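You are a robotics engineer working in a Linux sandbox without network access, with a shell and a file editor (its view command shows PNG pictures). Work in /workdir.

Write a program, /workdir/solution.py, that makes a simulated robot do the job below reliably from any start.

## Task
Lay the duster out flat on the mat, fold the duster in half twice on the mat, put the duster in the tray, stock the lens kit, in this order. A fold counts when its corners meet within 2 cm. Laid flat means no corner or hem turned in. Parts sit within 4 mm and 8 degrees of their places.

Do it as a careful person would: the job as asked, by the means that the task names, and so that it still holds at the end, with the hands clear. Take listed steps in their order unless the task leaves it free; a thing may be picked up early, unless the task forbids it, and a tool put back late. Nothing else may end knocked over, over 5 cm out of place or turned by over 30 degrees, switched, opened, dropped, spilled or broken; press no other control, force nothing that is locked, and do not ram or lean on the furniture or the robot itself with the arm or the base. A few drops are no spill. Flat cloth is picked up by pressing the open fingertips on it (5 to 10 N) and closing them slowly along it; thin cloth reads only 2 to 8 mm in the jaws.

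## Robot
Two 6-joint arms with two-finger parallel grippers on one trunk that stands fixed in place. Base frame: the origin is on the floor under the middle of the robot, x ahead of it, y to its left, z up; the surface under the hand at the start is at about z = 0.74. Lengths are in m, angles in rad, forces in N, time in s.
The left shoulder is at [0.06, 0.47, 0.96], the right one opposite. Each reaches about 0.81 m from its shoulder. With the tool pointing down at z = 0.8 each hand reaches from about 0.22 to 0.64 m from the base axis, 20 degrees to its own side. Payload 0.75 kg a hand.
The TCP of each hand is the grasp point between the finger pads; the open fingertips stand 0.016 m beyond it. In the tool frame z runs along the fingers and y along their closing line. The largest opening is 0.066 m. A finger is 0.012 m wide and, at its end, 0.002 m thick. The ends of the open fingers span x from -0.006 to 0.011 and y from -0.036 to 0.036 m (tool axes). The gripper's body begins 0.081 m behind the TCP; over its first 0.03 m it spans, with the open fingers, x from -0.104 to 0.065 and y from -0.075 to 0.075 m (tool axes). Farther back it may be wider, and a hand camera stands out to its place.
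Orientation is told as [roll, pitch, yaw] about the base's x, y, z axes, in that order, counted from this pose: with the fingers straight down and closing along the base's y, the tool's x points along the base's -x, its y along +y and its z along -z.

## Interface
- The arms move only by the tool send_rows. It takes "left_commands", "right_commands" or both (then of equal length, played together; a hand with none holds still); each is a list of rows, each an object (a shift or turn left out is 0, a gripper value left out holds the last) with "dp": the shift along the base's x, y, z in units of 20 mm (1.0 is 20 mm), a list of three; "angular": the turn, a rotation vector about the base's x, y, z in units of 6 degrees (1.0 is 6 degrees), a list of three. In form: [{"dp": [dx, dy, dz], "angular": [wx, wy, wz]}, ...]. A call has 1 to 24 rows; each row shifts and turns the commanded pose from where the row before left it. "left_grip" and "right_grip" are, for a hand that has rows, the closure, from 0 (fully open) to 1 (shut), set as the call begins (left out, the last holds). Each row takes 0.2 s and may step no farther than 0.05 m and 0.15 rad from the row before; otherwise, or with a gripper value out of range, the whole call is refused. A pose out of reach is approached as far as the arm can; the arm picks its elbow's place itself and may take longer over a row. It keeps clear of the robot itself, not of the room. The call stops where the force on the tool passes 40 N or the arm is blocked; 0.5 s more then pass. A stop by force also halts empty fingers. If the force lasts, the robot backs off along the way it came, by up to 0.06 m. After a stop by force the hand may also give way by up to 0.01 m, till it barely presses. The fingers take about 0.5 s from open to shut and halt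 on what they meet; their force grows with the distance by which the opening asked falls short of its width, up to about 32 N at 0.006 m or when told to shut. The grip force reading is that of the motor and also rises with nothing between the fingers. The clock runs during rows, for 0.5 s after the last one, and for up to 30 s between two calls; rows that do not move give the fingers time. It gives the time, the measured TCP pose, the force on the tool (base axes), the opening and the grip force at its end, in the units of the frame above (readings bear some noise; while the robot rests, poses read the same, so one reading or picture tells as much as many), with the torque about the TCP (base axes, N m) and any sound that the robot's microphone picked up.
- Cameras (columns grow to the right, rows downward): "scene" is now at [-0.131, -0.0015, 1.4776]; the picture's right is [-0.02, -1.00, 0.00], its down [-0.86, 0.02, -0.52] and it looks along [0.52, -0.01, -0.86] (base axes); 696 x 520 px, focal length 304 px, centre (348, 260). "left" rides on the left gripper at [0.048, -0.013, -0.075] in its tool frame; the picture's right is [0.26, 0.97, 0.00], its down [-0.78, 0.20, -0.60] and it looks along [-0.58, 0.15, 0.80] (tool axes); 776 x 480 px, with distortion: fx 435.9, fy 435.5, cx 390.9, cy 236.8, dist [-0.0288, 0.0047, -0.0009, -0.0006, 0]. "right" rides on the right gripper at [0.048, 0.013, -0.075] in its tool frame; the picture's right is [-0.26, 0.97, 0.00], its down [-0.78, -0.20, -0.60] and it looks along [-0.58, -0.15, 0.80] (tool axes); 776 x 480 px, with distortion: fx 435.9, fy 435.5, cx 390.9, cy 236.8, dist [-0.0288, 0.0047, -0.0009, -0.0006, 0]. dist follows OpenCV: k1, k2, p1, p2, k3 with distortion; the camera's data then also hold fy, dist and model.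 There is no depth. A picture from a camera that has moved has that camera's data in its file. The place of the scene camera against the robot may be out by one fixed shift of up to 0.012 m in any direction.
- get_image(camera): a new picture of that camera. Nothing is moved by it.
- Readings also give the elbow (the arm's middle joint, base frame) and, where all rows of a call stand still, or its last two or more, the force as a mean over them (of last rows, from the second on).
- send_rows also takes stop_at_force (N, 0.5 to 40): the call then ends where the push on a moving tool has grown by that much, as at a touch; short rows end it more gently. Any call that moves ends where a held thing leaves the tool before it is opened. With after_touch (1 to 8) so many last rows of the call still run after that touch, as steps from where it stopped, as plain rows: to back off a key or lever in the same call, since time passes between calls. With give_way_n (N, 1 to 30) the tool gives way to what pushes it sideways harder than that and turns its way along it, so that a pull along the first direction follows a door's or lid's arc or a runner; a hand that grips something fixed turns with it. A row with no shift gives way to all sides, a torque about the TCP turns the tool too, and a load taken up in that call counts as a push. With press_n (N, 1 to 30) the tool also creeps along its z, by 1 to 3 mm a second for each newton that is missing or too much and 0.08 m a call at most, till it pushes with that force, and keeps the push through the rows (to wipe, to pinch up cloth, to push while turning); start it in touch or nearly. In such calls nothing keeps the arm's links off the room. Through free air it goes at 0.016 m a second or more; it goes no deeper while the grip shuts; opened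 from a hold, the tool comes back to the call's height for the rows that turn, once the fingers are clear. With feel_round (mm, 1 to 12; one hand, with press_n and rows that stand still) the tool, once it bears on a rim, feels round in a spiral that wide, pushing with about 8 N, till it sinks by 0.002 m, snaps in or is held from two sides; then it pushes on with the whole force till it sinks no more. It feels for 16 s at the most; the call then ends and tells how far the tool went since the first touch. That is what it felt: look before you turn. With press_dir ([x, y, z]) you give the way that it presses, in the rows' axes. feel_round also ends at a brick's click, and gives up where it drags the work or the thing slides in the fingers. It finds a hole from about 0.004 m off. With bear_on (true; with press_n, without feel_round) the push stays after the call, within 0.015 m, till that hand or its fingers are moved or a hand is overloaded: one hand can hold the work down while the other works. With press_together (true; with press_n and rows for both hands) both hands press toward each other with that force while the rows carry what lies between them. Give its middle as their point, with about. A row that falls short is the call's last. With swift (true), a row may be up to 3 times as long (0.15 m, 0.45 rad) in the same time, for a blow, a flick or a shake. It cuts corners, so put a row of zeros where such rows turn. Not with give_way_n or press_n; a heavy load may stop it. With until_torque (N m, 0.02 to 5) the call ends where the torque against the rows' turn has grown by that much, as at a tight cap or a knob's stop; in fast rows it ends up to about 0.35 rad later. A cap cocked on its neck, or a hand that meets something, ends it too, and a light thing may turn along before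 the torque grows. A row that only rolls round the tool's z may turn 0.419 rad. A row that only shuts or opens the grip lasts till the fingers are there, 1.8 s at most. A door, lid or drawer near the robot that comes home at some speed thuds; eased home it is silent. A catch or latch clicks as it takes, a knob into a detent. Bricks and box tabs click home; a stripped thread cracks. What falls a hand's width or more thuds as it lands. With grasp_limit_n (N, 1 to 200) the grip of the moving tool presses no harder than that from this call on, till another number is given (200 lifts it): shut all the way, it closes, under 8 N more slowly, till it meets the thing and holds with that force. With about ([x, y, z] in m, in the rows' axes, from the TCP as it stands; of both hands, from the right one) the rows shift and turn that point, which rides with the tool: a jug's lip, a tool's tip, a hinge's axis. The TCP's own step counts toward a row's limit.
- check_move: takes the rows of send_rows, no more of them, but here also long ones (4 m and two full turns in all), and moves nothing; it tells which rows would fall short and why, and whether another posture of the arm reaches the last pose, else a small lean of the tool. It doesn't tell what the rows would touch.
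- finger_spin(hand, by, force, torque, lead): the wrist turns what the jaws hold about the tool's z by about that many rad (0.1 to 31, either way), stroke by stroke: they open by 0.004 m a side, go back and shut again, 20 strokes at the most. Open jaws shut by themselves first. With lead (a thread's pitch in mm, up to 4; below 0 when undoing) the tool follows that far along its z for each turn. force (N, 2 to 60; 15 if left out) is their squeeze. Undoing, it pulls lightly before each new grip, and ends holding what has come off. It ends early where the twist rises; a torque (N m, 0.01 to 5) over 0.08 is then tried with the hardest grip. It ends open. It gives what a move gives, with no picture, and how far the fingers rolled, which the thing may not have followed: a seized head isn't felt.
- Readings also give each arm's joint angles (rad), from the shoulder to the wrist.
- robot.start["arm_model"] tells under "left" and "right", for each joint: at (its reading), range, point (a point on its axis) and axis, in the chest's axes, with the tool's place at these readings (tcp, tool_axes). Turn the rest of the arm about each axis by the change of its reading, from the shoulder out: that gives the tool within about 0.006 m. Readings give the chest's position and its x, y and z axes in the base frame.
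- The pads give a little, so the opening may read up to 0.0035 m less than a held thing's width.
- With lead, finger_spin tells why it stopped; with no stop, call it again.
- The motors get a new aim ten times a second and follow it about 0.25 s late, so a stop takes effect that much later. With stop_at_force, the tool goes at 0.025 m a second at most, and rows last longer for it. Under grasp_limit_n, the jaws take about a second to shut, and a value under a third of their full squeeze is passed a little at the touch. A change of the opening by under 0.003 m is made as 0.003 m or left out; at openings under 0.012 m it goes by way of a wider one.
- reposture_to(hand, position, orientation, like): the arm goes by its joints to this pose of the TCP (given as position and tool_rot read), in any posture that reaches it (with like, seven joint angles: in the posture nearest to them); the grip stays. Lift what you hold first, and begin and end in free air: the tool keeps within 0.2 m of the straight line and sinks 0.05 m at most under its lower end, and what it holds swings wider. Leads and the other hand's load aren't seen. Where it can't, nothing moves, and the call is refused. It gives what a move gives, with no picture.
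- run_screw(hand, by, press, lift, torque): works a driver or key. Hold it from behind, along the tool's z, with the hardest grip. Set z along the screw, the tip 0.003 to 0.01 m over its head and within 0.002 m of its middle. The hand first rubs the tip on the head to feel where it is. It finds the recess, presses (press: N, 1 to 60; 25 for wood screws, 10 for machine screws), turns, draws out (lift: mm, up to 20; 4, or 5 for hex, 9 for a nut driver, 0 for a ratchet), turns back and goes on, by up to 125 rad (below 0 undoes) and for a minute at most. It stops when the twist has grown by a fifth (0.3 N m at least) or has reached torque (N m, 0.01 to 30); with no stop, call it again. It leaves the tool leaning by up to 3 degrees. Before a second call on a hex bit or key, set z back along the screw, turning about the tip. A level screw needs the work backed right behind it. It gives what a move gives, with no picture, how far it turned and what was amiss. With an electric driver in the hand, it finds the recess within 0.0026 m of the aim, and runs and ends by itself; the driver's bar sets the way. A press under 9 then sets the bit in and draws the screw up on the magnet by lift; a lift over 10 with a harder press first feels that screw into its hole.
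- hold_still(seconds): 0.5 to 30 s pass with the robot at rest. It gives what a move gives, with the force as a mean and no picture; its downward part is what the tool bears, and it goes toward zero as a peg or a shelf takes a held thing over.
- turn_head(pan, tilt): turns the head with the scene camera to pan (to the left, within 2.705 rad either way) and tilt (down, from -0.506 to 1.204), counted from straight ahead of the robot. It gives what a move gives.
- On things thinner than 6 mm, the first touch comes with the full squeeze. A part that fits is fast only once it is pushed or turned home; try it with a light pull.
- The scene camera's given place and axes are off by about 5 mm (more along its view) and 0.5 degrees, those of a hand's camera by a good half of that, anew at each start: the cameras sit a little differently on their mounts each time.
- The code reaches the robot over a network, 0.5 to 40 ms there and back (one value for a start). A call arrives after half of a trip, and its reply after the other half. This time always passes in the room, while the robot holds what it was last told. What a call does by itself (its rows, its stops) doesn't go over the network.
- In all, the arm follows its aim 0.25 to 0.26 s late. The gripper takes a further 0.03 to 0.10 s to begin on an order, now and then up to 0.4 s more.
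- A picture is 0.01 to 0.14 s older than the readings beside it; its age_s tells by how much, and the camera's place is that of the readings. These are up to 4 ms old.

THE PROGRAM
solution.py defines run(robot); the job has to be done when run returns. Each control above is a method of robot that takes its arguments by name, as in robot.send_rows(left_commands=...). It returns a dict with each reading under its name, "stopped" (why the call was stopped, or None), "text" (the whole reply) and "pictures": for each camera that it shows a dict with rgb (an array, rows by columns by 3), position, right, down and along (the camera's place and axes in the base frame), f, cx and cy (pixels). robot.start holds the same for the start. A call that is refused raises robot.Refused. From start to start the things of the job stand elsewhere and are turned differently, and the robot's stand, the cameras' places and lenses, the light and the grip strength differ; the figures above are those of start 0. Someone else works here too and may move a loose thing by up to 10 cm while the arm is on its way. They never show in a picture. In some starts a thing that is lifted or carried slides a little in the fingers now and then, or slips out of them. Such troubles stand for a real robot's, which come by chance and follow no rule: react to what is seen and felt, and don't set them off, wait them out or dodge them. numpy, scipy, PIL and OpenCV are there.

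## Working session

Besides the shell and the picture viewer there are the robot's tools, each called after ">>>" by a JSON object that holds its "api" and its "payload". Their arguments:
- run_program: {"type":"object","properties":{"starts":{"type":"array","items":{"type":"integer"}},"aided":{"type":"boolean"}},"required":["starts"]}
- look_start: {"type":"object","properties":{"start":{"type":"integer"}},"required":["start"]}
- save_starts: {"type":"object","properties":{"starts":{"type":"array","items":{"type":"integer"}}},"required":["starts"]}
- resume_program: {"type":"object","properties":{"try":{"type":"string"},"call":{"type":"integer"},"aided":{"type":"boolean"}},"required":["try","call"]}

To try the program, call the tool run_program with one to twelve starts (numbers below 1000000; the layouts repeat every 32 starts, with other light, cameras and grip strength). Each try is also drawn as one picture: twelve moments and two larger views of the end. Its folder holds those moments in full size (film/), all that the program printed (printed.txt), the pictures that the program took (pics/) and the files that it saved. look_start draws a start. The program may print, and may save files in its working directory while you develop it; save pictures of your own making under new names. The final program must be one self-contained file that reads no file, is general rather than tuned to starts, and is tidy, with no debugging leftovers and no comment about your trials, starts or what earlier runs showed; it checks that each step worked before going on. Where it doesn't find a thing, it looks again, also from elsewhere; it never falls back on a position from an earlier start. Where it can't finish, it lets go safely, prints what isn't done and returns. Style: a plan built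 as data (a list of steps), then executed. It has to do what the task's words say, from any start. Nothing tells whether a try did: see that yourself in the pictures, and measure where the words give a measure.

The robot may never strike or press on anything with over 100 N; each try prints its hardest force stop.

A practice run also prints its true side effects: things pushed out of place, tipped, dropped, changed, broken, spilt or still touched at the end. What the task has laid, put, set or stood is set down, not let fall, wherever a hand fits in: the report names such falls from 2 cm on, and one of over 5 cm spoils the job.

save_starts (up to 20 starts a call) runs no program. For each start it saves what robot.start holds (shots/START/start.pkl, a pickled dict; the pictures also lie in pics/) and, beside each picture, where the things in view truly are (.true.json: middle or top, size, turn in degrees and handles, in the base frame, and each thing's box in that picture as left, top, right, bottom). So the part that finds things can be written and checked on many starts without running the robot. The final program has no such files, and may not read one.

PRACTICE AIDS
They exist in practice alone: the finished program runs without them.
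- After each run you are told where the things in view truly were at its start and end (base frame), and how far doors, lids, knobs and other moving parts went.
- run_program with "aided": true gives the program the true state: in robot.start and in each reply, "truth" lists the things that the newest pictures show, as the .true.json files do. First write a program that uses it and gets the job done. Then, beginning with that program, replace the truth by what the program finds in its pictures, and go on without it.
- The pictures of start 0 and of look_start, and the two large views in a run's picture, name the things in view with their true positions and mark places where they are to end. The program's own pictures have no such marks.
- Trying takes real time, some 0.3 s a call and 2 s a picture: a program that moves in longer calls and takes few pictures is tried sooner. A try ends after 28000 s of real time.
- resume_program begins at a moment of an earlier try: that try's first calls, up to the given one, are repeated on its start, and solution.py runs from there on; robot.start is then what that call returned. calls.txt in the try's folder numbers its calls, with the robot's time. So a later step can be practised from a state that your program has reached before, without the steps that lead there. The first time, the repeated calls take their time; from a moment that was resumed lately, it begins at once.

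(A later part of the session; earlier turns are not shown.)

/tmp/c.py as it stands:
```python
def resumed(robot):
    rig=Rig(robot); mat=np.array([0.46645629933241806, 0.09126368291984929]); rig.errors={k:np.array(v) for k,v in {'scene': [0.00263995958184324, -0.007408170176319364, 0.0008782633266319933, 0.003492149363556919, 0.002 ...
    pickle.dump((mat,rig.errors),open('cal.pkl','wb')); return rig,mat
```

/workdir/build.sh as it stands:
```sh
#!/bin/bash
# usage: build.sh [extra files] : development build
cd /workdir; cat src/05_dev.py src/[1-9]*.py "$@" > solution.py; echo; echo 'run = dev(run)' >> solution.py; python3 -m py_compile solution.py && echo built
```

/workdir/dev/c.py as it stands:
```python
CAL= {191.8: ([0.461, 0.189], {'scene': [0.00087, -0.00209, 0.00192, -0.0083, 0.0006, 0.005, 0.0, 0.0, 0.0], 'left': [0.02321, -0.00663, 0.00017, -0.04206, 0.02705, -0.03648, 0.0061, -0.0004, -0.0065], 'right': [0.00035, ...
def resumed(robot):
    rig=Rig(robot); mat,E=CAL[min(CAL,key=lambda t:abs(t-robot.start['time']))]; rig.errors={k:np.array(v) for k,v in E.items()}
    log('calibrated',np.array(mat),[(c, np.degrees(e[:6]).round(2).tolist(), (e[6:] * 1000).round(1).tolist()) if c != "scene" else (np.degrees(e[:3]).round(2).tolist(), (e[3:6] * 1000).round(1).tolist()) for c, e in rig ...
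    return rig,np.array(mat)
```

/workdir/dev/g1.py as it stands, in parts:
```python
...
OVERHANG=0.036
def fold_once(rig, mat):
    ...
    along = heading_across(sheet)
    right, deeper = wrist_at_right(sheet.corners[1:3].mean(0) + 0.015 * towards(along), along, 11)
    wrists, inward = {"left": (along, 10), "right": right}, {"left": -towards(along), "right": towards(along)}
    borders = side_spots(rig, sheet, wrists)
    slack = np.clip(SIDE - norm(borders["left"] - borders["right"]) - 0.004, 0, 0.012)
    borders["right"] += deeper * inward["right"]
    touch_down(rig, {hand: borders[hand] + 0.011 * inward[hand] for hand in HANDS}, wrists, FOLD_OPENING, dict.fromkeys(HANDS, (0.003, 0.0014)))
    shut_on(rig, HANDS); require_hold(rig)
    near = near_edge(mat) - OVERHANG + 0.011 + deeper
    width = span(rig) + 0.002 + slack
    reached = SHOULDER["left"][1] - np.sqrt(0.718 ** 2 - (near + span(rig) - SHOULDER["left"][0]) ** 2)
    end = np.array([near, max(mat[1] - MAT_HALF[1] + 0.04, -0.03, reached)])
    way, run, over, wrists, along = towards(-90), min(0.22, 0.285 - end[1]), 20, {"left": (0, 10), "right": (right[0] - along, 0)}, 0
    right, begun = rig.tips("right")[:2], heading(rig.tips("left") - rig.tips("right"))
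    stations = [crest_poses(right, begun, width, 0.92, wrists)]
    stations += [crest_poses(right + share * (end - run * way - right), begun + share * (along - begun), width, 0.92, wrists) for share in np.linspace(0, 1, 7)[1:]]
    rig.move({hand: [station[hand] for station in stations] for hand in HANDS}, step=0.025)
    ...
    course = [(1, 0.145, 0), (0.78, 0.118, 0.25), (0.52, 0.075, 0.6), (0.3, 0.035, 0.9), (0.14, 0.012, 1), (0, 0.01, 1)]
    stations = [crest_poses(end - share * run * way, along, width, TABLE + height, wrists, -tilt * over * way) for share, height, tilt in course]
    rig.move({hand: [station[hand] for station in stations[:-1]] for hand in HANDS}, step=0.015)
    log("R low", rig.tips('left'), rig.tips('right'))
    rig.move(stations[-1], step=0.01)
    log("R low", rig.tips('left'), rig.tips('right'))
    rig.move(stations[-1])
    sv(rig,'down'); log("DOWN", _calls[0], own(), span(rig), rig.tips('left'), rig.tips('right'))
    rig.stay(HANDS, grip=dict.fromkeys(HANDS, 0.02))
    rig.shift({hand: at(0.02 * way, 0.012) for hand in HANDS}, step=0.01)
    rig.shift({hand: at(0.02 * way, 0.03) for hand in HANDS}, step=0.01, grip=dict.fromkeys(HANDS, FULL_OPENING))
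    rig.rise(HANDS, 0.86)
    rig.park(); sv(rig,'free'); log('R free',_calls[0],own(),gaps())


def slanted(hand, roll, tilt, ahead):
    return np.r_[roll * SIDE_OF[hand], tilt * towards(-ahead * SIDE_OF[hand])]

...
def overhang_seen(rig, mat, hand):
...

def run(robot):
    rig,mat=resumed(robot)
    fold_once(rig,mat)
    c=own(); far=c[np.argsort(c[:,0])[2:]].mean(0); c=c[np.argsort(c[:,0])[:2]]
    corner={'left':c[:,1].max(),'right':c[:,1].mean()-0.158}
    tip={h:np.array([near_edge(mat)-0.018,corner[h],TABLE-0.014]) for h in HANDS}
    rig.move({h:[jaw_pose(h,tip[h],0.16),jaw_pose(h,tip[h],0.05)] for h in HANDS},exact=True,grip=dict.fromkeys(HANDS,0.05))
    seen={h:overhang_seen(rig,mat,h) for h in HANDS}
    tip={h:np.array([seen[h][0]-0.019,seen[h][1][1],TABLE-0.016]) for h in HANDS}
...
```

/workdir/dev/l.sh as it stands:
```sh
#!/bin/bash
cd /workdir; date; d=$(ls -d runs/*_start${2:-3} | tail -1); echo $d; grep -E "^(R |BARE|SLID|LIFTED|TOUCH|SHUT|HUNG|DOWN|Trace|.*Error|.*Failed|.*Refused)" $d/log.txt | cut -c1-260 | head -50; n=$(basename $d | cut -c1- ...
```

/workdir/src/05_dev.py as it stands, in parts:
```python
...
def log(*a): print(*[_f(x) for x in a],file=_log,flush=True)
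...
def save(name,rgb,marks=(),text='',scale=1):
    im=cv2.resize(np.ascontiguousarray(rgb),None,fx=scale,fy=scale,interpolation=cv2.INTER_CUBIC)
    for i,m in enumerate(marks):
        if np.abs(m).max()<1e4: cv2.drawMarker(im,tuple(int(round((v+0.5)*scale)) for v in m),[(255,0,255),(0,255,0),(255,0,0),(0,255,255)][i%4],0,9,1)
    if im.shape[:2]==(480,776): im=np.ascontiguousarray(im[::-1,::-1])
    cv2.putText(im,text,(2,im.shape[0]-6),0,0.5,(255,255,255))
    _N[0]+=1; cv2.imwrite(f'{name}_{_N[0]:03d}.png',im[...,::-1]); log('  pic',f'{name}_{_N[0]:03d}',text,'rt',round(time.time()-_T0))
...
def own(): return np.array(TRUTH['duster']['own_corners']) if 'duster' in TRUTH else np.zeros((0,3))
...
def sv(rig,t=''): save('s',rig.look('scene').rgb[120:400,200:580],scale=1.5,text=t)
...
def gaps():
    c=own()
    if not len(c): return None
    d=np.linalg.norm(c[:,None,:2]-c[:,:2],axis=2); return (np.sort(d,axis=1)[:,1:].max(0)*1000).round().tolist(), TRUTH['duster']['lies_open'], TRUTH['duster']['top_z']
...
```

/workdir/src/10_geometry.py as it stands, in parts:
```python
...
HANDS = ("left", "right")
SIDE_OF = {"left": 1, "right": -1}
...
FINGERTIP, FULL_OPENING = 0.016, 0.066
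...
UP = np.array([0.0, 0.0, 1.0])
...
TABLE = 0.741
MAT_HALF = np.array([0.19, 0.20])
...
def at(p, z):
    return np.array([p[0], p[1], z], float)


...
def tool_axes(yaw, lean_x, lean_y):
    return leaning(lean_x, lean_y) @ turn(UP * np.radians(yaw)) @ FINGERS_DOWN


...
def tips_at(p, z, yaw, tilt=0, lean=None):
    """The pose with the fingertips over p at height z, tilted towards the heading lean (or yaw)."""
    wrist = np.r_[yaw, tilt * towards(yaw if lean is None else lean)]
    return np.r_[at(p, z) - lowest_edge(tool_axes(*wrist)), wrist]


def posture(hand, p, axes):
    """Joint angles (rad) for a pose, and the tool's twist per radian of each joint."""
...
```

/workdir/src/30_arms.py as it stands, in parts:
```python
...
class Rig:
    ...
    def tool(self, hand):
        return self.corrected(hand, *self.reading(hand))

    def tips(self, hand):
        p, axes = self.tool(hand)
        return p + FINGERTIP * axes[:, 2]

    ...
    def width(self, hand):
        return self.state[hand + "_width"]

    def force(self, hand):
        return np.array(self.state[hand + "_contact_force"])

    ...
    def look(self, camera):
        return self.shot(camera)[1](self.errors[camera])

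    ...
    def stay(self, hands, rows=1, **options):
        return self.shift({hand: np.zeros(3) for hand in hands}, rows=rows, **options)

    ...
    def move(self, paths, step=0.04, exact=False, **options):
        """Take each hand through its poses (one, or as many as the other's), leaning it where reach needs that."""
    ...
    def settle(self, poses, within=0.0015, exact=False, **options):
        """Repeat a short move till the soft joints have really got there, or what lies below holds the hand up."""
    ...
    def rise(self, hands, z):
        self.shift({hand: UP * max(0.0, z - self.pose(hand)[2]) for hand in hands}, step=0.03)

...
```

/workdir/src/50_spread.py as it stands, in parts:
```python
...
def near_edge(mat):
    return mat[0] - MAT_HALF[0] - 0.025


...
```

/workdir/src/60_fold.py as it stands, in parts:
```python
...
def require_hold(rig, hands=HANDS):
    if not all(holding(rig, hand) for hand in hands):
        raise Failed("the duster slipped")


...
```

```bash
cd /workdir; cat src/50_spread.py
```

```text
# ---------------------------------------------------------------- spreading the duster

DIAGONAL = 0.355


def duster_outline(rig, mat, note=""):
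    """The duster's outline on the table, as the scene camera sees it."""
    view = rig.look("scene")
    chart = view.from_above(mat, 0.33, 0.0015, TABLE + 0.002)
    mask = largest(opened(duster_mask(chart.rgb), 3))
    if mask.sum() < 500:
        raise Failed("the duster is not in sight")
    outline = outline_of(chart, mask)
    vp(view, chart, f"{note} A={area_of(outline):.4f}", [tip.point for tip in tips_of(outline)])  #D
    return outline


def area_of(outline):
    return cv2.contourArea(outline.astype(np.float32))


def hanging_cloth(rig, camera, top):
    """A view, and the pixels in it of the cloth that hangs below top."""
    view = rig.look(camera)
    mask = yellower_than_walls(view.rgb)
    if camera == "scene":
        mask &= ~(yellower_than_walls(rig.backdrop) & (cv2.absdiff(view.rgb, rig.backdrop).max(2) < 30))
        frame = view.project([top + [0, y, z] for y, z in [(-0.27, 0.02), (0.27, 0.02), (0.27, -0.52), (-0.27, -0.52)]])
        mask &= cv2.fillConvexPoly(np.zeros(mask.shape), frame.round().astype(np.int32), 1) > 0
    return view, pixels_of(largest(opened(mask, 3)))


def upright(view, pixels, point, axis):
    """The places of pixels in the upright plane through a point that is square to the base's x (0) or y (1)."""
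    rays = view.rays(pixels)
    return view.position + rays * (point[axis] - view.position[axis]) / rays[:, [axis]]


def hanging_shape(rig):
    """How far the duster hangs below the hands, and the area that it spans."""
    top = (rig.tips("left") + rig.tips("right")) / 2
    view, pixels = hanging_cloth(rig, "scene", top)
    if len(pixels) < 50:
        return SIDE, 0.0
    points = upright(view, pixels, top, 0)
    area = area_of(cv2.convexHull(points[:, 1:].astype(np.float32)))
    save("s", view.rgb[0:360, 170:530], [view.project(c) - [170, 0] for c in own()], f"D={top[2] - points[:, 2].min():.3f} A={area:.3f} {[off_corner(rig.tips(h)) for h in HANDS]}"); log("HANG", top, own() - top, span(rig), [(rig.width(h), rig.state[h + "_grip_force"]) for h in HANDS])  #D
    return np.clip(top[2] - points[:, 2].min(), 0.15, 0.33), area


def hands_holding(rig):
    return [hand for hand in HANDS if holding(rig, hand)]


def near_edge(mat):
    return mat[0] - MAT_HALF[0] - 0.025


def in_the_open(mat, point):
    """Whether a place is clear of the tray and of the table's edge."""
    return point[1] > mat[1] - MAT_HALF[1] - 0.012 and point[0] > near_edge(mat) + 0.01


def take_an_end(rig, mat, outline):
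    """Pinch any end of the duster, or else its middle, with the hand that gets there best."""
    options = [(tip.angle + Hold.across(tip).wrist(hand)[0] + 120 * rig.random.random(), hand, tip)
               for tip in tips_of(outline, bluntest=160) for hand in HANDS
               if in_the_open(mat, tip.point - [0.015, 0.03]) and Hold.across(tip).wrist(hand)]
    if options:
        _, hand, tip = min(options, key=lambda option: option[0])
        pinch(rig, {hand: Hold.across(tip)})
        return
    middle = max(grid_round(outline.mean(0), [0.06, 0.06], [0.01, 0.01]),
                 key=lambda p: cv2.pointPolygonTest(outline.astype(np.float32), p.tolist(), True))
    for hand in HANDS:
        wrist = wrist_for(hand, middle, bearing(hand, middle), 20)
        if wrist:
            close_on(rig, {hand: middle}, {hand: wrist[1:]}, PINCH_OPENING)
            return
    raise Failed("the duster is out of reach")


def dangle(rig, mat, hand, roll):
    """Let the duster hang from one raised hand, leaving its jaws that far round from the top."""
    top = np.array([0.39, 0.08 if hand == "left" else np.clip(mat[1] - 0.2, -0.08, -0.04), 1.40])
    ahead, now = bearing(hand, top), rig.pose(hand)
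    raised = tips_at(top, top[2], ahead - SIDE_OF[hand] * roll + 90 * (1 - rig.trail[hand]), 72, ahead)
    rig.move({hand: [np.r_[now[:2], max(now[2], 1.05), now[3:]], raised]})
    rig.stay([hand], rows=8)


def level_at(hand, point, back=0.0):
    """The pose with level fingers that point across the table, their tips that far short of a point."""
    yaw = -90 * SIDE_OF[hand]
    return np.r_[point - (back + FINGERTIP) * at(towards(yaw), 0), yaw, 90 * towards(yaw)]


def lowest_of(points):
    return points[points[:, 2] < points[:, 2].min() + 0.003].mean(0)


def lean_of(points, tip, above):
    """How far the middle of the hanging cloth lies beside its tip, that far above it."""
    band = points[(np.abs(points[:, 2] - tip[2] - above) < 0.003) & (norm(points - tip, axis=1) < above + 0.04)]
    return np.clip((band.min(0) + band.max(0)) / 2 - tip, -0.012, 0.012) * [1, 1, 0] if len(band) else np.zeros(3)


def lowest_corner(rig, hand, top, above):
    """Where to take the cloth that hangs from top, that far above its lowest tip; None if it is not seen."""
    scene, frontal = hanging_cloth(rig, "scene", top)
    if len(frontal) < 100:
        return None
    tip, sights = lowest_of(upright(scene, frontal, top, 0)), []
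    save("s", scene.rgb[0:360, 170:530], [scene.project(c) - [170, 0] for c in [tip, *own()[np.argsort(own()[:, 2])[:1]]]], f"D={top[2] - tip[2]:.3f} {[off_corner(top)]}")  #D
    for back, lower, aside in [(0.15, 0.05, 0.0), (0.09, 0.02, 0.03), (0.09, 0.02, -0.03)]:
        rig.move({hand: level_at(hand, at(tip + [aside, 0, 0], max(tip[2] - lower, 0.92)), back)}, grip={hand: FULL_OPENING})
        view, pixels = hanging_cloth(rig, hand, top)
        if len(pixels) < 200:
            save("a", view.rgb, text="none")  #D
            return None
        tip = lowest_of(upright(view, pixels, tip, 1))
        save("a", view.rgb, [view.project(tip), view.project(own()[own()[:, 2].argmin()])] if len(own()) else [], f"{hand[0]} {off_corner(tip)}")  #D
        sights.append((view.position, unit(tip - view.position)))
        tip[1] = lowest_of(upright(scene, frontal, tip, 0))[1]
    (one, from_one), (two, from_two) = sights[1:]
    ranges, gap = np.linalg.lstsq(np.c_[from_one, -from_two], two - one, rcond=None)[:2]
    crossing = two + ranges[1] * from_two
    log("TIP", "scene", (own()[own()[:, 2].argmin()] - tip) * 1000, "hand", (own()[own()[:, 2].argmin()] - crossing) * 1000, np.sqrt(gap.sum()) * 1000, norm(frontal - scene.project(crossing), axis=1).min())  #D
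    if gap.sum() < 0.005 ** 2 and norm(frontal - scene.project(crossing), axis=1).min() < 5 and norm(crossing - tip) < 0.07:
        tip = crossing
    sideways = upright(view, pixels, tip, 1)
    tip = lowest_of(sideways)
    return tip + above * UP + lean_of(sideways, tip, above) + lean_of(upright(scene, frontal, tip, 0), tip, above)


def take_lowest_corner(rig, mat, holder):
    """Dangle the duster and take its lowest tip, which is a corner, with the other hand. True if both hold it."""
    taker = HANDS[holder == "left"]
    rig.trail[taker] = 1
    for roll, above in [(90, 0.02), (125, 0.025), (70, 0.03), (150, 0.035)]:
        dangle(rig, mat, holder, roll)
        if not holding(rig, holder):
            break
        spot = lowest_corner(rig, taker, rig.tips(holder), above)
        if spot is not None:
            rig.settle({taker: level_at(taker, spot, 0.05)}, 0.004)
            rig.move({taker: level_at(taker, spot, -0.014)}, step=0.015)
            rig.settle({taker: level_at(taker, spot, -0.014)}, 0.004)
            rig.stay([taker], grip={taker: 0}, grasp_limit_n=200)
            rig.stay([taker], rows=2)
            hp(rig, taker, "air"); log("AIR", taker, rig.width(taker), rig.state[taker + "_grip_force"], off_corner(rig.tips(taker)), (own()[off_corner(rig.tips(taker))[0]] - rig.tips(taker)) if len(own()) else None, span(rig))  #D
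            if holding(rig, taker) and (rig.width(taker) > 0.001 or not holding(rig, holder)):
                return holding(rig, holder)
            rig.stay([taker], grip={taker: FULL_OPENING})
            rig.move({taker: level_at(taker, spot, 0.2)})
    return False


def hand_over(rig, mat, holder):
    """Pass the duster on by its lowest corner, unless the hands then hold it by a whole diagonal."""
    if not take_lowest_corner(rig, mat, holder):
        if hands_holding(rig) == [holder]:
            rig.park([HANDS[holder == "left"]])
            put_down(rig, mat, holder)
    elif span(rig) < DIAGONAL:
        hold_abreast(rig, mat, 0.9 * span(rig))
        rig.stay([holder], grip={holder: FULL_OPENING})
        rig.shift({holder: np.array([0, 0.06 * SIDE_OF[holder], 0.04])})


def put_down(rig, mat, hand):
    """Lower the duster from one hand onto the middle of the mat."""
    place = np.array([mat[0] - 0.08, min(mat[1], 0.12) if hand == "right" else mat[1]])
    yaw = bearing(hand, place)
    rig.move({hand: [tips_at(place + [0.04, 0], 1.2, yaw, 30), tips_at(place, TABLE + 0.04, yaw, 15)]})
    let_go(rig, [hand], FULL_OPENING)


def abreast(rig, y, width, x, z, tilt, lean=None):
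    """Poses for the hands on a line across the table, the right one at y."""
    places = {"left": (x, y + width), "right": (x, y)}
    return {hand: tips_at(p, z, -87 * SIDE_OF[hand] * rig.trail[hand], tilt, bearing(hand, p) if lean is None else lean)
            for hand, p in places.items()}


def hold_abreast(rig, mat, width):
    hung = abreast(rig, min(mat[1] - 0.14, 0.06), width, mat[0] - 0.04, 1.17, 35)
    lift = np.r_[max(0, 0.88 - min(rig.pose(hand)[2] for hand in HANDS)) * UP, 0, 0, 0]
    rig.move({hand: [rig.pose(hand) + lift, hung[hand]] for hand in HANDS})
    rig.move(hung)


def right_reach(y, distance):
    """How far ahead a place at y is when it has that distance from the right shoulder."""
    return SHOULDER["right"][0] + np.sqrt(distance ** 2 - (y - SHOULDER["right"][1]) ** 2)


def lay(rig, y, width, depth, touch, ending):
    """Let the hanging cloth touch down at x = touch, and trail it towards the robot through the last stations.

    Where the right hand falls far short of that, the cloth is swung out. True if both hands still hold it.
    """
    reached, hung = min(touch, right_reach(y, 0.755)), TABLE + depth
    log("LAY", width, depth, y, reached, touch)  #D
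    if touch - reached > 0.08:
        parts = [([(reached - 0.14, hung + 0.04, 68)], 0.025),
                 ([(reached, hung + 0.025, 68), (reached, hung - 0.022, 68)], 0.048), (ending, 0.025)]
    else:
        parts = [([(reached, hung + 0.04, 35)], 0.025), ([(reached - 0.06, hung - 0.03, 35), *ending], 0.025)]
    for stations, step in parts:
        poses = [abreast(rig, y, width, *station) for station in stations]
        rig.move({hand: [pose[hand] for pose in poses] for hand in HANDS}, step=step)
        if len(hands_holding(rig)) < 2:
            return False
        if step > 0.03: sv2(rig, "swung"); log("SWUNG", own())  #D
    return True


def take_next_corner(rig, mat, width, depth):
    """Lay down the triangle that hangs from a diagonal, and take its apex with the left hand."""
    y = np.clip(max(mat[1] - 0.15, 0.03), mat[1] - 0.18, mat[1] + 0.25 - width)
    near, rest = near_edge(mat) + 0.025, max(0.02, depth - 0.24)
    if not lay(rig, y, width, depth, near + min(depth, 0.24) + 0.08,
               [(near + 0.03, TABLE + rest + 0.03, 25), (near, TABLE + rest, 25)]):
        return
    set_down(rig, ["left"])
    rig.park(["left"])
    held, options = rig.tips("right")[:2], []
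    for tip in tips_of(duster_outline(rig, mat, "laid")):
        hem = tip.point - held
        if hem[0] > 0.08 and norm(hem) > 0.22 and Hold.across(tip).wrist("left"):
            options.append((max(0, abs(norm(hem) - SIDE + 0.015) - 0.015) * 1000
                            + 0.5 * abs(tip.angle - 90) + 0.5 * heading(hem), tip))
    log("NEXT", [(cost, tip.point, norm(tip.point - held), tip.angle, off_corner(tip.point)) for cost, tip in options])  #D
    if options:
        pinch(rig, {"left": Hold.across(min(options, key=lambda option: option[0])[1])})
    else:
        set_down(rig, ["right"])


def right_hem(mat):
    """The y at which the spread duster's right hem is clear of the tray and yet in reach."""
    return np.clip(-0.03, mat[1] - 0.188, mat[1] - 0.165)


def lay_over_edge(rig, mat, width, depth):
    """Trail the hanging cloth out till its held hem is past the table's edge, where it unfurls when let go."""
    edge = near_edge(mat)
    if not lay(rig, right_hem(mat) + 0.037, width, depth, edge + 0.40,
               [(edge + 0.03, TABLE + 0.08, 10), (edge - 0.035, TABLE + 0.06, 20, 180), (edge - 0.035, TABLE + 0.016, 30, 180)]):
        return
    rig.look("scene"); log("OVER", own())  #D
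    rig.stay(HANDS, grip=dict.fromkeys(HANDS, 0.03))
    rig.shift({hand: np.array([0.04, 0, 0.08]) for hand in HANDS})


def hem_holds(mat, outline):
    """Holds at both ends of the cleanest hem that the hands can reach, in pleats that run along it; or None."""
    tips = [tip for tip in tips_of(outline, bluntest=135) if in_the_open(mat, tip.point)]
    options = []
    for left, right in permutations(tips, 2):
        hem = left.point - right.point
        outward = towards(heading(hem) - 90)
        outward *= np.sign((left.point - outline.mean(0)) @ outward)
        beyond = (outline - left.point) @ outward
        if 0.22 < norm(hem) < 0.335 and -20 < heading(hem) < 130 and beyond.max() < 0.04 and beyond.min() < -0.1:
            sag = norm(outline - (left.point + right.point) / 2, axis=1).min()
            cost = 1000 * abs(norm(hem) - SIDE) + 0.5 * (abs(left.angle - 90) + abs(right.angle - 90)) + 500 * (beyond.max() + sag)
            options.append((cost + 0.1 * abs(heading(hem) - 90), {
                hand: Hold(Tip(tip.point, unit(outward + SIDE_OF[hand] * unit(hem)), 90), heading(hem),
                           -0.005 * outward - 0.02 * SIDE_OF[hand] * unit(hem)) for hand, tip in zip(HANDS, (left, right))}))
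    log("HEMS", [(cost, [off_corner(hold.tip.point) for hold in holds.values()], [bool(hold.wrist(hand)) for hand, hold in holds.items()]) for cost, holds in options])  #D
    return next((holds for cost, holds in sorted(options, key=lambda option: option[0])
                 if cost < 120 and all(hold.wrist(hand) for hand, hold in holds.items())), None)


def far_corners(outline):
    """The left and the right end of a far hem that lies at its full length; or None."""
    options = []
    for left, right in permutations(tips_of(outline, bluntest=125), 2):
        hem = left.point - right.point
        ahead = towards(heading(hem) - 90)
        if abs(norm(hem) - SIDE) < 0.028 and ahead[0] > 0.7 and np.max((outline - left.point) @ ahead) < 0.02:
            options.append((abs(norm(hem) - SIDE), [left.point, right.point]))
    return np.array(min(options, key=lambda option: option[0])[1]) if options else None


def lies_square(mat, outline):
    """Whether the cloth has its full width all the way from its far hem to the table's edge."""
    corners = far_corners(outline)
    if corners is None:
        return False
    along = unit(corners[0] - corners[1])
    on_table = outline[outline[:, 0] > near_edge(mat) + 0.015]
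    across, behind = ((on_table - corners[1]) @ np.c_[along, towards(heading(along) + 90)]).T
    lengths = np.array([behind[np.abs(across - side) < 0.015].max(initial=0.01) for side in (0, norm(corners[0] - corners[1]))])
    ends = corners[::-1] + lengths[:, None] * towards(heading(along) + 90)
    fill = area_of(on_table) / (lengths.mean() * SIDE)
    log("SQUARE", norm(corners[0] - corners[1]), lengths, ends, fill)  #D
    return fill > 0.95 and all(end[0] < near_edge(mat) + 0.03 or length > SIDE - 0.012 for end, length in zip(ends, lengths))


def draw_onto_mat(rig, mat):
    """Pull the duster onto the mat by its far corners: by both as far as the right hand reaches, then by turns."""
    far = mat[0] - MAT_HALF[0] + SIDE + 0.008
    goals = np.array([[far, right_hem(mat) + SIDE], [far, right_hem(mat)]])
    for _ in range(12):
        rig.park()
        corners = far_corners(duster_outline(rig, mat, "draw"))
        log("DRAW", corners is not None and goals - corners)  #D
        if corners is None or np.max(goals[:, 0] - corners[:, 0]) < 0.018:
            return
        along, lags = unit(corners[0] - corners[1]), goals - corners
        starts = corners + 0.015 * (towards(heading(along) + 90) - np.outer([1, -1], along))
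        share = share_in_reach("right", starts[1], lags[1])
        if share * lags[:, 0].min() > 0.025:
            strokes = {hand: (start, start + share * lag) for hand, start, lag in zip(HANDS, starts, lags)}
        else:
            last = np.argmax(lags[:, 0])
            outward = 1 - 2 * last
            shift = np.array([min(lags[last, 0], np.ptp(lags[:, 0]) + 0.025), outward * np.clip(outward * lags[last, 1], 0.002, 0.01)])
            share, hand = max((share_in_reach(hand, starts[last], shift), hand) for hand in HANDS)
            if share * shift[0] < 0.012:
                return
            strokes = {hand: (starts[last], starts[last] + share * shift)}
        log("STROKES", strokes)  #D
        rig.rise(strokes, 0.82)
        drag(rig, strokes)


@dataclass
class Sheet:
    """The four-sided figure that an outline follows; corners run far left, far right, near right, near left."""
    corners: np.ndarray
    gaps: np.ndarray
    waviness: float

    @classmethod
    def of(cls, outline):
        box = cv2.boxPoints(cv2.minAreaRect(outline.astype(np.float32))).astype(float)
        box = box[np.argsort(-wrap(heading((box - box.mean(0)).T) + 90))]
        corners = np.roll(box, -np.argmax(box @ [1, 1]), 0)
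        for tolerance in (0.015, 0.005):
            lines = []
            for start, end in zip(corners, np.roll(corners, -1, 0)):
                along = unit(end - start)
                s, d = ((outline - start) @ np.c_[along, along[::-1] * [-1, 1]]).T
                near = (np.abs(d) < tolerance) & (s > 0.012) & (s < norm(end - start) - 0.012)
                slope, offset = np.polyfit(s[near], d[near], 1) if near.sum() > 15 else (0, 0)
                normal = along[::-1] * [-1, 1] - slope * along
                lines.append(np.r_[normal, normal @ start + offset])
            lines = np.array(lines)
            corners = np.array([np.linalg.solve(lines[[i - 1, i], :2], lines[[i - 1, i], 2]) for i in range(4)])
        return cls(corners, np.array([norm(outline - corner, axis=1).min() for corner in corners]),
                   np.abs(outline @ lines[:, :2].T - lines[:, 2]).min(1).max())

    @property
    def sides(self):
        return norm(np.roll(self.corners, -1, 0) - self.corners, axis=1)


def sheet_seen(rig, mat, note=""):
    rig.park()
    sheet = Sheet.of(duster_outline(rig, mat, note))
    log("SHEET", note, sheet.corners, sheet.sides, sheet.gaps, sheet.waviness, [off_corner(c) for c in sheet.corners])  #D
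    return sheet


def has_shape(sheet, mat, width, depth, leeway):
    """Whether the sheet is a plain rectangle of that size on the mat."""
    return (np.all(np.abs(sheet.sides - [width, depth] * 2) < leeway) and max(sheet.gaps.max(), sheet.waviness) < 0.016
            and np.all(np.abs(sheet.corners - mat) < MAT_HALF + 0.021))


def lies_flat(rig, mat):
    return has_shape(sheet_seen(rig, mat, "flat?"), mat, SIDE, SIDE, 0.014)


def work_in_the_air(rig, mat):
    """Open out the duster between both hands, and go on as its shape allows."""
    diagonal = span(rig) > DIAGONAL
    width = span(rig) + 0.008
    hold_abreast(rig, mat, width)
    if not diagonal:
        stretch(rig, 0.275)
        width = max(width, span(rig) + 0.008)
    depth, area = hanging_shape(rig)
    if len(hands_holding(rig)) < 2:
        return
    if diagonal:
        take_next_corner(rig, mat, width, depth)
    elif area > 0.066 and depth > 0.25:
        lay_over_edge(rig, mat, width, depth)
    else:
        let_go(rig, [HANDS[rig.random.integers(2)]], FULL_OPENING)


def duster_found(rig, mat):
    """The outline of the duster on the table; if it is not there, it may cling to a shut hand."""
    for hand in HANDS:
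        try:
            return duster_outline(rig, mat, "free")
        except Failed:
            put_down(rig, mat, hand)
            rig.park()
    return duster_outline(rig, mat)


def spread(rig, mat):
    """Pass the duster from corner to corner till it hangs open, trail it out, and draw it onto the mat."""
    retakes, drawn = 0, False
    for _ in range(70):
        hands = hands_holding(rig)
        log("ROUND", rig.state["time"], _calls[0], hands, retakes)  #D
        idle = [hand for hand in HANDS if hand not in hands]
        if hands and idle and rig.width(idle[0]) < 0.01:
            rig.stay(idle, grip={idle[0]: FULL_OPENING})
        rig.park(idle)
        if len(hands) == 2:
            work_in_the_air(rig, mat)
            drawn = False
        elif hands:
            hand_over(rig, mat, hands[0])
            retakes = 0
        else:
            outline = duster_found(rig, mat)
            if not drawn and lies_square(mat, outline):
                draw_onto_mat(rig, mat)
                drawn = True
                if lies_flat(rig, mat):
                    return
            elif area_of(outline) > 0.03 and retakes < 3 and (holds := hem_holds(mat, outline)):
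                pinch(rig, holds)
                retakes += 1
            else:
                take_an_end(rig, mat, outline)
    raise Failed("the duster would not lie flat")
```

```bash
cd /workdir; python3 - <<'E'
s=open('dev/g1.py').read()
head=s[:s.index('def run(robot):')]
open('dev/g0.py','w').write(head)
E
cat > dev/g4.py <<'E'
def mid_pose(hand, mid, wrist):
    return np.r_[mid - FINGERTIP*tool_axes(*wrist)[:,2], wrist]
def run(robot):
    rig,mat=resumed(robot)
    rig.shift({h:np.array([0,-0.0,0.025]) for h in HANDS}); rig.look('scene')
    c=own(); far=c[np.argsort(c[:,0])[2:]].mean(0); c=c[np.argsort(c[:,0])[:2]]
    corner={'left':c[:,1].max(),'right':-0.050}
    W={h:slanted(h,5,42,107) for h in HANDS}
    mid={h:np.array([0.224,corner[h]-0.018*SIDE_OF[h],TABLE-0.014]) for h in HANDS}
    out={h:np.array([0,0.014*SIDE_OF[h],0]) for h in HANDS}
    rig.settle({h:mid_pose(h,mid[h]+out[h]+0.045*UP,W[h]) for h in HANDS},0.002,exact=True)
    for h in HANDS: overhang_seen(rig,mat,h)
    for ps in ({h:mid_pose(h,mid[h]+out[h],W[h]) for h in HANDS},{h:mid_pose(h,mid[h],W[h]) for h in HANDS}):
      for _ in range(2):
        ok=rig.move(ps,step=0.008,exact=True,stop_at_force=12)
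        log('R at',_calls[0],ok,[rig.pose(h)-ps[h] for h in HANDS],[rig.force(h) for h in HANDS])
    for h in HANDS: save('c',rig.look(h).rgb,text=f'{h} 0')
    rig.stay(HANDS,grip=dict.fromkeys(HANDS,0),grasp_limit_n=30)
    rig.stay(HANDS,grip=dict.fromkeys(HANDS,0),grasp_limit_n=200)
    for h in HANDS: save('c',rig.look(h).rgb,text=f'{h} shut')
    log('R shut',_calls[0],[rig.width(h) for h in HANDS],own(),[rig.tips(h) for h in HANDS])
    require_hold(rig)
    start={h:rig.tips(h) for h in HANDS}
    shift=np.array([far[0]-0.013-start['left'][0],far[1]-c[:,1].mean(),0])
    course=[(0.0,0.03,10,43,107),(0.1,0.06,25,45,105),(0.3,0.1,60,50,97),(0.5,0.125,90,50,90),(0.7,0.09,115,48,88),(0.87,0.045,140,44,86),(1,0.014,150,42,85)]
    def pose(h,s,z,*w):
        return mid_pose(h,at(start[h]+s*shift,TABLE+z),slanted(h,*w))
    for h in HANDS: log('R ik',[posture(h,pose(h,*st)[:3],tool_axes(*pose(h,*st)[3:]))[0][2:].round(1) for st in course])
    for part in (course[:4],course[4:6],course[6:]):
        ps={h:[pose(h,*st) for st in part] for h in HANDS}
        ok=rig.move(ps,step=0.02,exact=True)
        for h in HANDS: save('c',rig.look(h).rgb,text=f'{h} {part[-1]}')
        sv(rig); log('R carry',_calls[0],ok,[rig.pose(h)-ps[h][-1] for h in HANDS],[rig.width(h) for h in HANDS],own())
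    rig.move({h:ps[h][-1] for h in HANDS},exact=True)
    rig.stay(HANDS,grip=dict.fromkeys(HANDS,0.012))
    rig.shift({h:-0.05*rig.tool(h)[1][:,2] for h in HANDS},step=0.008)
    rig.shift({h:0.06*UP for h in HANDS})
    sv(rig); log('R end',own(),gaps())
    for h in HANDS: save('c',rig.look(h).rgb,text=f'{h} end')
E
./build.sh /tmp/c.py dev/g0.py dev/g4.py
```

```text
built
```

>>> {"api": "resume_program", "payload": {"try": "108_start3", "call": 175, "aided": true}}

```text
start 3: the program ran to its end; ended at 242 s after 19 calls; force stops 0; side effects: none; picture: runs/110_start3/film.png
truly, at the start (base frame, m): duster middle [0.411, 0.043, 0.76], its own corners [[0.383, 0.104, 0.741], [0.418, 0.064, 0.759], [0.461, -0.078, 0.742], [0.361, 0.016, 0.746]], 20% lying open; mat top [0.463, 0.089, 0.741], turned -90.0 degrees; tray top [0.403, -0.236, 0.744], turned -90.0 degrees; lens spray bottle middle [0.622, -0.447, 0.788], turned 27.0 degrees; lens brush middle [0.629, -0.357, 0.79], turned -71.0 degrees; air blower middle [0.317, -0.422, 0.79], turned -60.0 degrees; swab tube middle [0.501, -0.386, 0.78], turned 1.0 degrees; tray middle [0.435, -0.236, 0.752], turned -90.0 degrees
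truly, at the end (base frame, m): duster middle [0.367, 0.035, 0.741], its own corners [[0.528, 0.106, 0.744], [0.519, 0.111, 0.743], [0.217, 0.104, 0.723], [0.217, 0.104, 0.722]], 49% lying open; mat top [0.463, 0.089, 0.741], turned -90.0 degrees; lens spray bottle middle [0.622, -0.447, 0.788], turned 27.0 degrees; lens brush middle [0.629, -0.357, 0.79], turned -71.0 degrees; air blower middle [0.317, -0.422, 0.79], turned -60.0 degrees; swab tube middle [0.501, -0.386, 0.78], turned 1.0 degrees; tray middle [0.435, -0.236, 0.752], turned -90.0 degrees; thumb nut middle [0.348, 0.434, 0.747], turned -90.0 degrees; thumb nut middle [0.383, 0.499, 0.747], turned -90.0 degrees
EXC
```

```bash
cd /workdir; dev/l.sh c,s
```

```text
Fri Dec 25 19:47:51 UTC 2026
runs/110_start3
R seen left 143 0.2483 [0.215, 0.113] [[0.217, 0.104, 0.722], [0.217, 0.104, 0.723]]
R seen right 173 0.2525 [0.219, -0.051] [[0.217, 0.104, 0.722], [0.217, 0.104, 0.723]]
R at 8 False [[-0.002, 0.002, 0.026, 0.024, 0.07, 0.173], [-0.004, -0.0, 0.016, 0.364, -0.397, 0.129]] [[-0.3, -0.2, 0.1], [-0.9, 1.8, 0.4]]
R at 10 False [[-0.001, 0.001, 0.026, 0.31, 0.591, -0.172], [-0.005, 0.001, 0.016, 0.513, -0.595, 0.464]] [[0.7, 0.0, 0.8], [-0.9, 1.3, 2.7]]
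R at 11 False [[-0.002, 0.016, 0.026, -0.245, 0.013, 0.225], [-0.005, -0.012, 0.015, 0.026, -0.324, 0.101]] [[-0.6, 0.8, -0.3], [0.1, 0.3, 0.3]]
R at 13 False [[-0.002, 0.016, 0.026, -0.13, 0.092, 0.202], [-0.006, -0.01, 0.015, 0.389, -0.585, 0.236]] [[-0.8, 0.3, 1.0], [-0.7, 2.3, 1.7]]
R shut 19 [0.0, 0.0] [[0.528, 0.106, 0.744], [0.519, 0.111, 0.743], [0.217, 0.104, 0.723], [0.217, 0.104, 0.722]] [[0.222, 0.101, 0.753], [0.22, -0.043, 0.74]]
Traceback (most recent call last):
<run_path>.Failed: the duster slipped
(1920, 474)
```

View /workdir/pics/a.png

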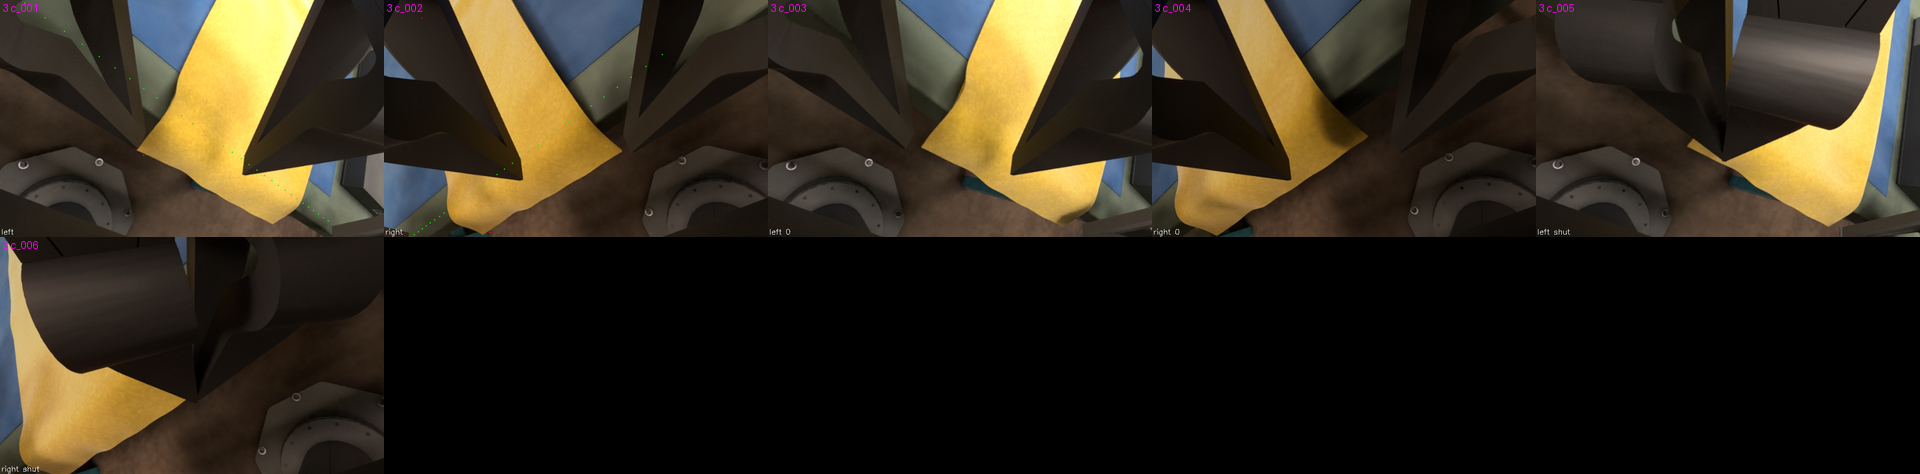

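```bash
cd /workdir; grep "  >" runs/110_start3/log.txt | cut -c1-420
```

```text
  > 1 230.4 l [0.237, 0.118, 0.79] [0, -15, -39] F[0.8, -1.3, -2.6] w0.05/0.0 r [0.248, -0.059, 0.793] [-1, -14, 39] F[1.8, 1.7, -2.3] w0.0499/0.1  
  > 3 231.3 l [0.228, 0.11, 0.786] [5, -12, -40] F[0.8, -2.3, -0.8] w0.05/0.1 r [0.226, -0.057, 0.785] [-5, -13, 40] F[1.6, 1.3, -2.6] w0.0499/0.1  
  > 4 232.1 l [0.228, 0.111, 0.786] [5, -12, -40] F[-0.2, 0.0, 0.3] w0.05/0.1 r [0.227, -0.055, 0.786] [-5, -12, 40] F[1.1, 1.1, -1.1] w0.0499/0.0  
  > 7 234.0 l [0.226, 0.112, 0.765] [5, -12, -40] F[-0.3, 1.2, 1.9] w0.05/0.1 r [0.226, -0.057, 0.759] [-5, -12, 41] F[-1.9, -0.5, 2.2] w0.0499/0.0  SHORT ach, approached as far as the arm can: row 4 (row 4: the arm would meet the robot's body; short by 0.008 m and 0.0 rad) right_position: [0.2335, -0.0547, 0.7615
  > 8 235.1 l [0.225, 0.112, 0.765] [5, -12, -40] F[-0.3, -0.2, 0.1] w0.05/0.1 r [0.223, -0.057, 0.755] [-5, -13, 40] F[-0.9, 1.8, 0.4] w0.0495/0.1 stopped in row 2 (right hand): the force on the tool changed by as much as was asked; the commanded  SHORT ach, approached as far as the arm can: row 1 (row 1: the arm would meet the robot's body; short by 0.018 m and 0.017 rad) right_position: [0.2308, -0.0543, 0.75
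  > 9 236.1 l [0.225, 0.111, 0.765] [5, -12, -40] F[0.1, -0.1, 1.2] w0.05/0.0 r [0.223, -0.056, 0.755] [-5, -13, 40] F[-3.4, -3.0, 4.9] w0.05/0.1  SHORT ach, approached as far as the arm can: row 1 (row 1: the arm would meet the robot's body; short by 0.005 m and 0.0 rad) right_position: [0.2312, -0.0538, 0.758]
  > 10 237.1 l [0.226, 0.111, 0.765] [5, -12, -40] F[0.7, 0.0, 0.8] w0.05/0.1 r [0.222, -0.056, 0.755] [-4, -13, 41] F[-0.9, 1.3, 2.7] w0.0494/0.1 stopped in row 1 (right hand): the force on the tool changed by as much as was asked; the commanded  SHORT ach, approached as far as the arm can: row 1 (row 1: the arm would meet the robot's body; short by 0.02 m and 0.0 rad) right_position: [0.2297, -0.0533, 0.7576]
  > 11 238.2 l [0.225, 0.112, 0.765] [5, -12, -40] F[-0.6, 0.8, -0.3] w0.05/0.1 r [0.222, -0.054, 0.754] [-5, -13, 40] F[0.1, 0.3, 0.3] w0.0499/0.0 stopped in row 2 (right hand): the force on the tool changed by as much as was asked; the commanded  SHORT ach, approached as far as the arm can: row 1 (row 1: the arm would meet the robot's body; short by 0.008 m and 0.0 rad) right_position: [0.2303, -0.0521, 0.7573
  > 12 239.0 l [0.225, 0.112, 0.765] [5, -12, -40] F[-0.4, -0.5, 1.7] w0.05/0.1 r [0.222, -0.055, 0.754] [-5, -13, 40] F[-4.7, -6.0, 7.7] w0.0498/0.0  SHORT ach, approached as far as the arm can: row 1 (row 1: the arm would meet the robot's body; short by 0.007 m and 0.0 rad) right_position: [0.23, -0.0522, 0.7572] 
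  > 13 239.9 l [0.225, 0.112, 0.765] [5, -12, -40] F[-0.8, 0.3, 1.0] w0.05/0.1 r [0.221, -0.052, 0.754] [-5, -13, 40] F[-0.7, 2.3, 1.7] w0.0497/0.0 stopped in row 1 (right hand): the force on the tool changed by as much as was asked; the commanded  SHORT ach, approached as far as the arm can: row 1 (row 1: the arm would meet the robot's body; short by 0.023 m and 0.0 rad) right_position: [0.2289, -0.0495, 0.7568
  > 16 241.1 l [0.225, 0.111, 0.765] [5, -12, -40] F[0.6, 0.5, 0.7] w0.0/19.1 r [0.223, -0.053, 0.752] [-5, -12, 40] F[0.7, 1.4, -1.2] w0.0/23.0  
  > 17 241.8 l [0.225, 0.111, 0.765] [5, -12, -40] F[-0.8, 0.6, 2.2] w0.0/18.8 r [0.223, -0.053, 0.752] [-5, -12, 40] F[0.8, 0.4, -1.6] w0.0/23.3  
```

```bash
cd /workdir; python3 - <<'E'
s=open('dev/g0.py').read()
s=s.replace("near = near_edge(mat) - OVERHANG + 0.011 + deeper","near = mat[0]-MAT_HALF[0]+0.025+deeper")
a=s.index("    rig.stay(HANDS, grip=dict.fromkeys(HANDS, 0.02))"); b=s.index("def slanted")
s=s[:a]+'''    L=["left"]
    rig.stay(L, grip=dict.fromkeys(L, 0.02))
    rig.shift({hand: at(0.012 * way, 0.014) for hand in L}, step=0.01)
    rig.shift({hand: at(0.0 * way, 0.03) for hand in L}, step=0.01, grip=dict.fromkeys(L, FULL_OPENING))
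    rig.rise(L, 0.86); rig.move({"left":np.r_[0.36,0.36,0.83,0,0,-60]},exact=True)
    sv(rig,'free'); log('R free',_calls[0],own(),gaps(),rig.tips('right'))


'''+s[b:]
open('dev/g0b.py','w').write(s)
E
cat > dev/g5.py <<'E'
def run(robot):
    rig,mat=resumed(robot)
    fold_once(rig,mat)
    m=rig.tips('right')
    for dx,dy,z,lean in [(0.012,0.015,0.06,25),(0.03,0.045,0.11,30),(0.05,0.08,0.15,35),(0.07,0.09,0.18,35),(0.085,0.09,0.21,35)]:
        p=tips_at(m[:2]+[dx,dy],TABLE+z,0,lean,95)
        rig.move({'right':p},step=0.015); rig.settle({'right':p},0.004)
        save('c',rig.look('left').rgb,text=f'{z}'); sv(rig,f'{z}'); log('R up',_calls[0],rig.tips('right'),own())
E
./build.sh /tmp/c.py dev/g0b.py dev/g5.py
```

```text
built
```

>>> {"api": "resume_program", "payload": {"try": "072_start3", "call": 120, "aided": true}}

```text
start 3: the program ran to its end; ended at 238 s after 71 calls; force stops 0; side effects: lens cloth is still touched; picture: runs/111_start3/film.png
truly, at the start (base frame, m): duster middle [0.411, 0.043, 0.76], its own corners [[0.383, 0.104, 0.741], [0.418, 0.064, 0.759], [0.461, -0.078, 0.742], [0.361, 0.016, 0.746]], 20% lying open; mat top [0.463, 0.089, 0.741], turned -90.0 degrees; tray top [0.403, -0.236, 0.744], turned -90.0 degrees; lens spray bottle middle [0.622, -0.447, 0.788], turned 27.0 degrees; lens brush middle [0.629, -0.357, 0.79], turned -71.0 degrees; air blower middle [0.317, -0.422, 0.79], turned -60.0 degrees; swab tube middle [0.501, -0.386, 0.78], turned 1.0 degrees; tray middle [0.435, -0.236, 0.752], turned -90.0 degrees
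truly, at the end (base frame, m): duster middle [0.455, 0.072, 0.814], its own corners [[0.598, 0.088, 0.742], [0.582, 0.114, 0.742], [0.342, 0.062, 0.823], [0.35, 0.045, 0.812]], 29% lying open; mat top [0.463, 0.089, 0.741], turned -90.0 degrees; tray top [0.403, -0.236, 0.744], turned -90.0 degrees; lens spray bottle middle [0.622, -0.447, 0.788], turned 27.0 degrees; lens brush middle [0.629, -0.357, 0.79], turned -71.0 degrees; air blower middle [0.317, -0.422, 0.79], turned -60.0 degrees; swab tube middle [0.501, -0.386, 0.78], turned 1.0 degrees; thumb nut middle [0.348, 0.434, 0.747], turned -90.0 degrees; thumb nut middle [0.423, 0.434, 0.747], turned -90.0 degrees; thumb nut middle [0.383, 0.499, 0.747], turned -90.0 degrees; clamp bar middle [0.538, 0.439, 0.744], turned 0.0 degrees; supply module middle [0.473, 0.544, 0.761], turned -95.0 degrees; screw terminal middle [0.323, 0.584, 0.756], turned -90.0 degrees; screw terminal middle [0.323, 0.616, 0.756], turned -90.0 degrees; backup battery middle [0.573, 0.544, 0.761], turned -86.0 degrees; tray middle [0.435, -0.236, 0.752], turned -90.0 degrees
```

```bash
cd /workdir; dev/l.sh c,s
```

```text
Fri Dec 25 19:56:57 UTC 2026
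runs/111_start3
TOUCH ['left', [1.4, -1.6], [-0.3, -0.3, -0.2], [-4.0, 2.9, 9.1]] ['right', [-0.7, -0.6], [0.0, 0.3, -0.1], [-3.0, -4.3, 8.5]]
TOUCH ['left', [0.6, -0.2], [-0.0, -0.1, 0.0], [-5.0, 3.5, 8.9]]
SHUT 28 left 0.0015 32.2 [0.442, 0.238, 0.745] -1.7 [[0.585, 0.242, 0.741], [0.309, 0.237, 0.741], [0.303, -0.075, 0.741], [0.582, -0.076, 0.741]]
SHUT 29 right 0.0022 6.3 [0.443, -0.051, 0.748] 1.7 [[0.585, 0.242, 0.741], [0.309, 0.237, 0.741], [0.303, -0.075, 0.741], [0.582, -0.076, 0.741]]
HUNG [[0.609, 0.188, 0.785], [0.598, 0.212, 0.779], [0.291, 0.208, 0.776], [0.3, 0.199, 0.769]] 0.2946 0.2924
R low [0.596, 0.013, 0.769] [0.302, 0.014, 0.769]
R low [0.598, -0.011, 0.753] [0.305, -0.013, 0.755]
DOWN 44 [[0.612, 0.099, 0.742], [0.597, 0.118, 0.743], [0.289, 0.122, 0.743], [0.296, 0.124, 0.742]] 0.2916 [0.597, -0.01, 0.752] [0.305, -0.015, 0.754]
R free 50 [[0.607, 0.097, 0.745], [0.587, 0.117, 0.743], [0.282, 0.126, 0.741], [0.295, 0.126, 0.742]] [[28.0, 313.0, 326.0], 0.5, 0.764] [0.296, -0.01, 0.755]
R up 54 [0.308, 0.005, 0.8] [[0.603, 0.096, 0.743], [0.584, 0.116, 0.743], [0.279, 0.126, 0.741], [0.293, 0.126, 0.743]]
R up 57 [0.328, 0.036, 0.847] [[0.603, 0.096, 0.743], [0.584, 0.116, 0.743], [0.277, 0.122, 0.743], [0.291, 0.123, 0.742]]
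R up 62 [0.347, 0.07, 0.89] [[0.603, 0.094, 0.742], [0.584, 0.116, 0.743], [0.299, 0.067, 0.756], [0.316, 0.056, 0.744]]
R up 66 [0.367, 0.08, 0.92] [[0.603, 0.094, 0.742], [0.584, 0.116, 0.743], [0.316, 0.07, 0.789], [0.342, 0.061, 0.775]]
R up 71 [0.383, 0.081, 0.953] [[0.598, 0.088, 0.742], [0.582, 0.114, 0.742], [0.342, 0.062, 0.823], [0.35, 0.045, 0.812]]
(1920, 846)
```

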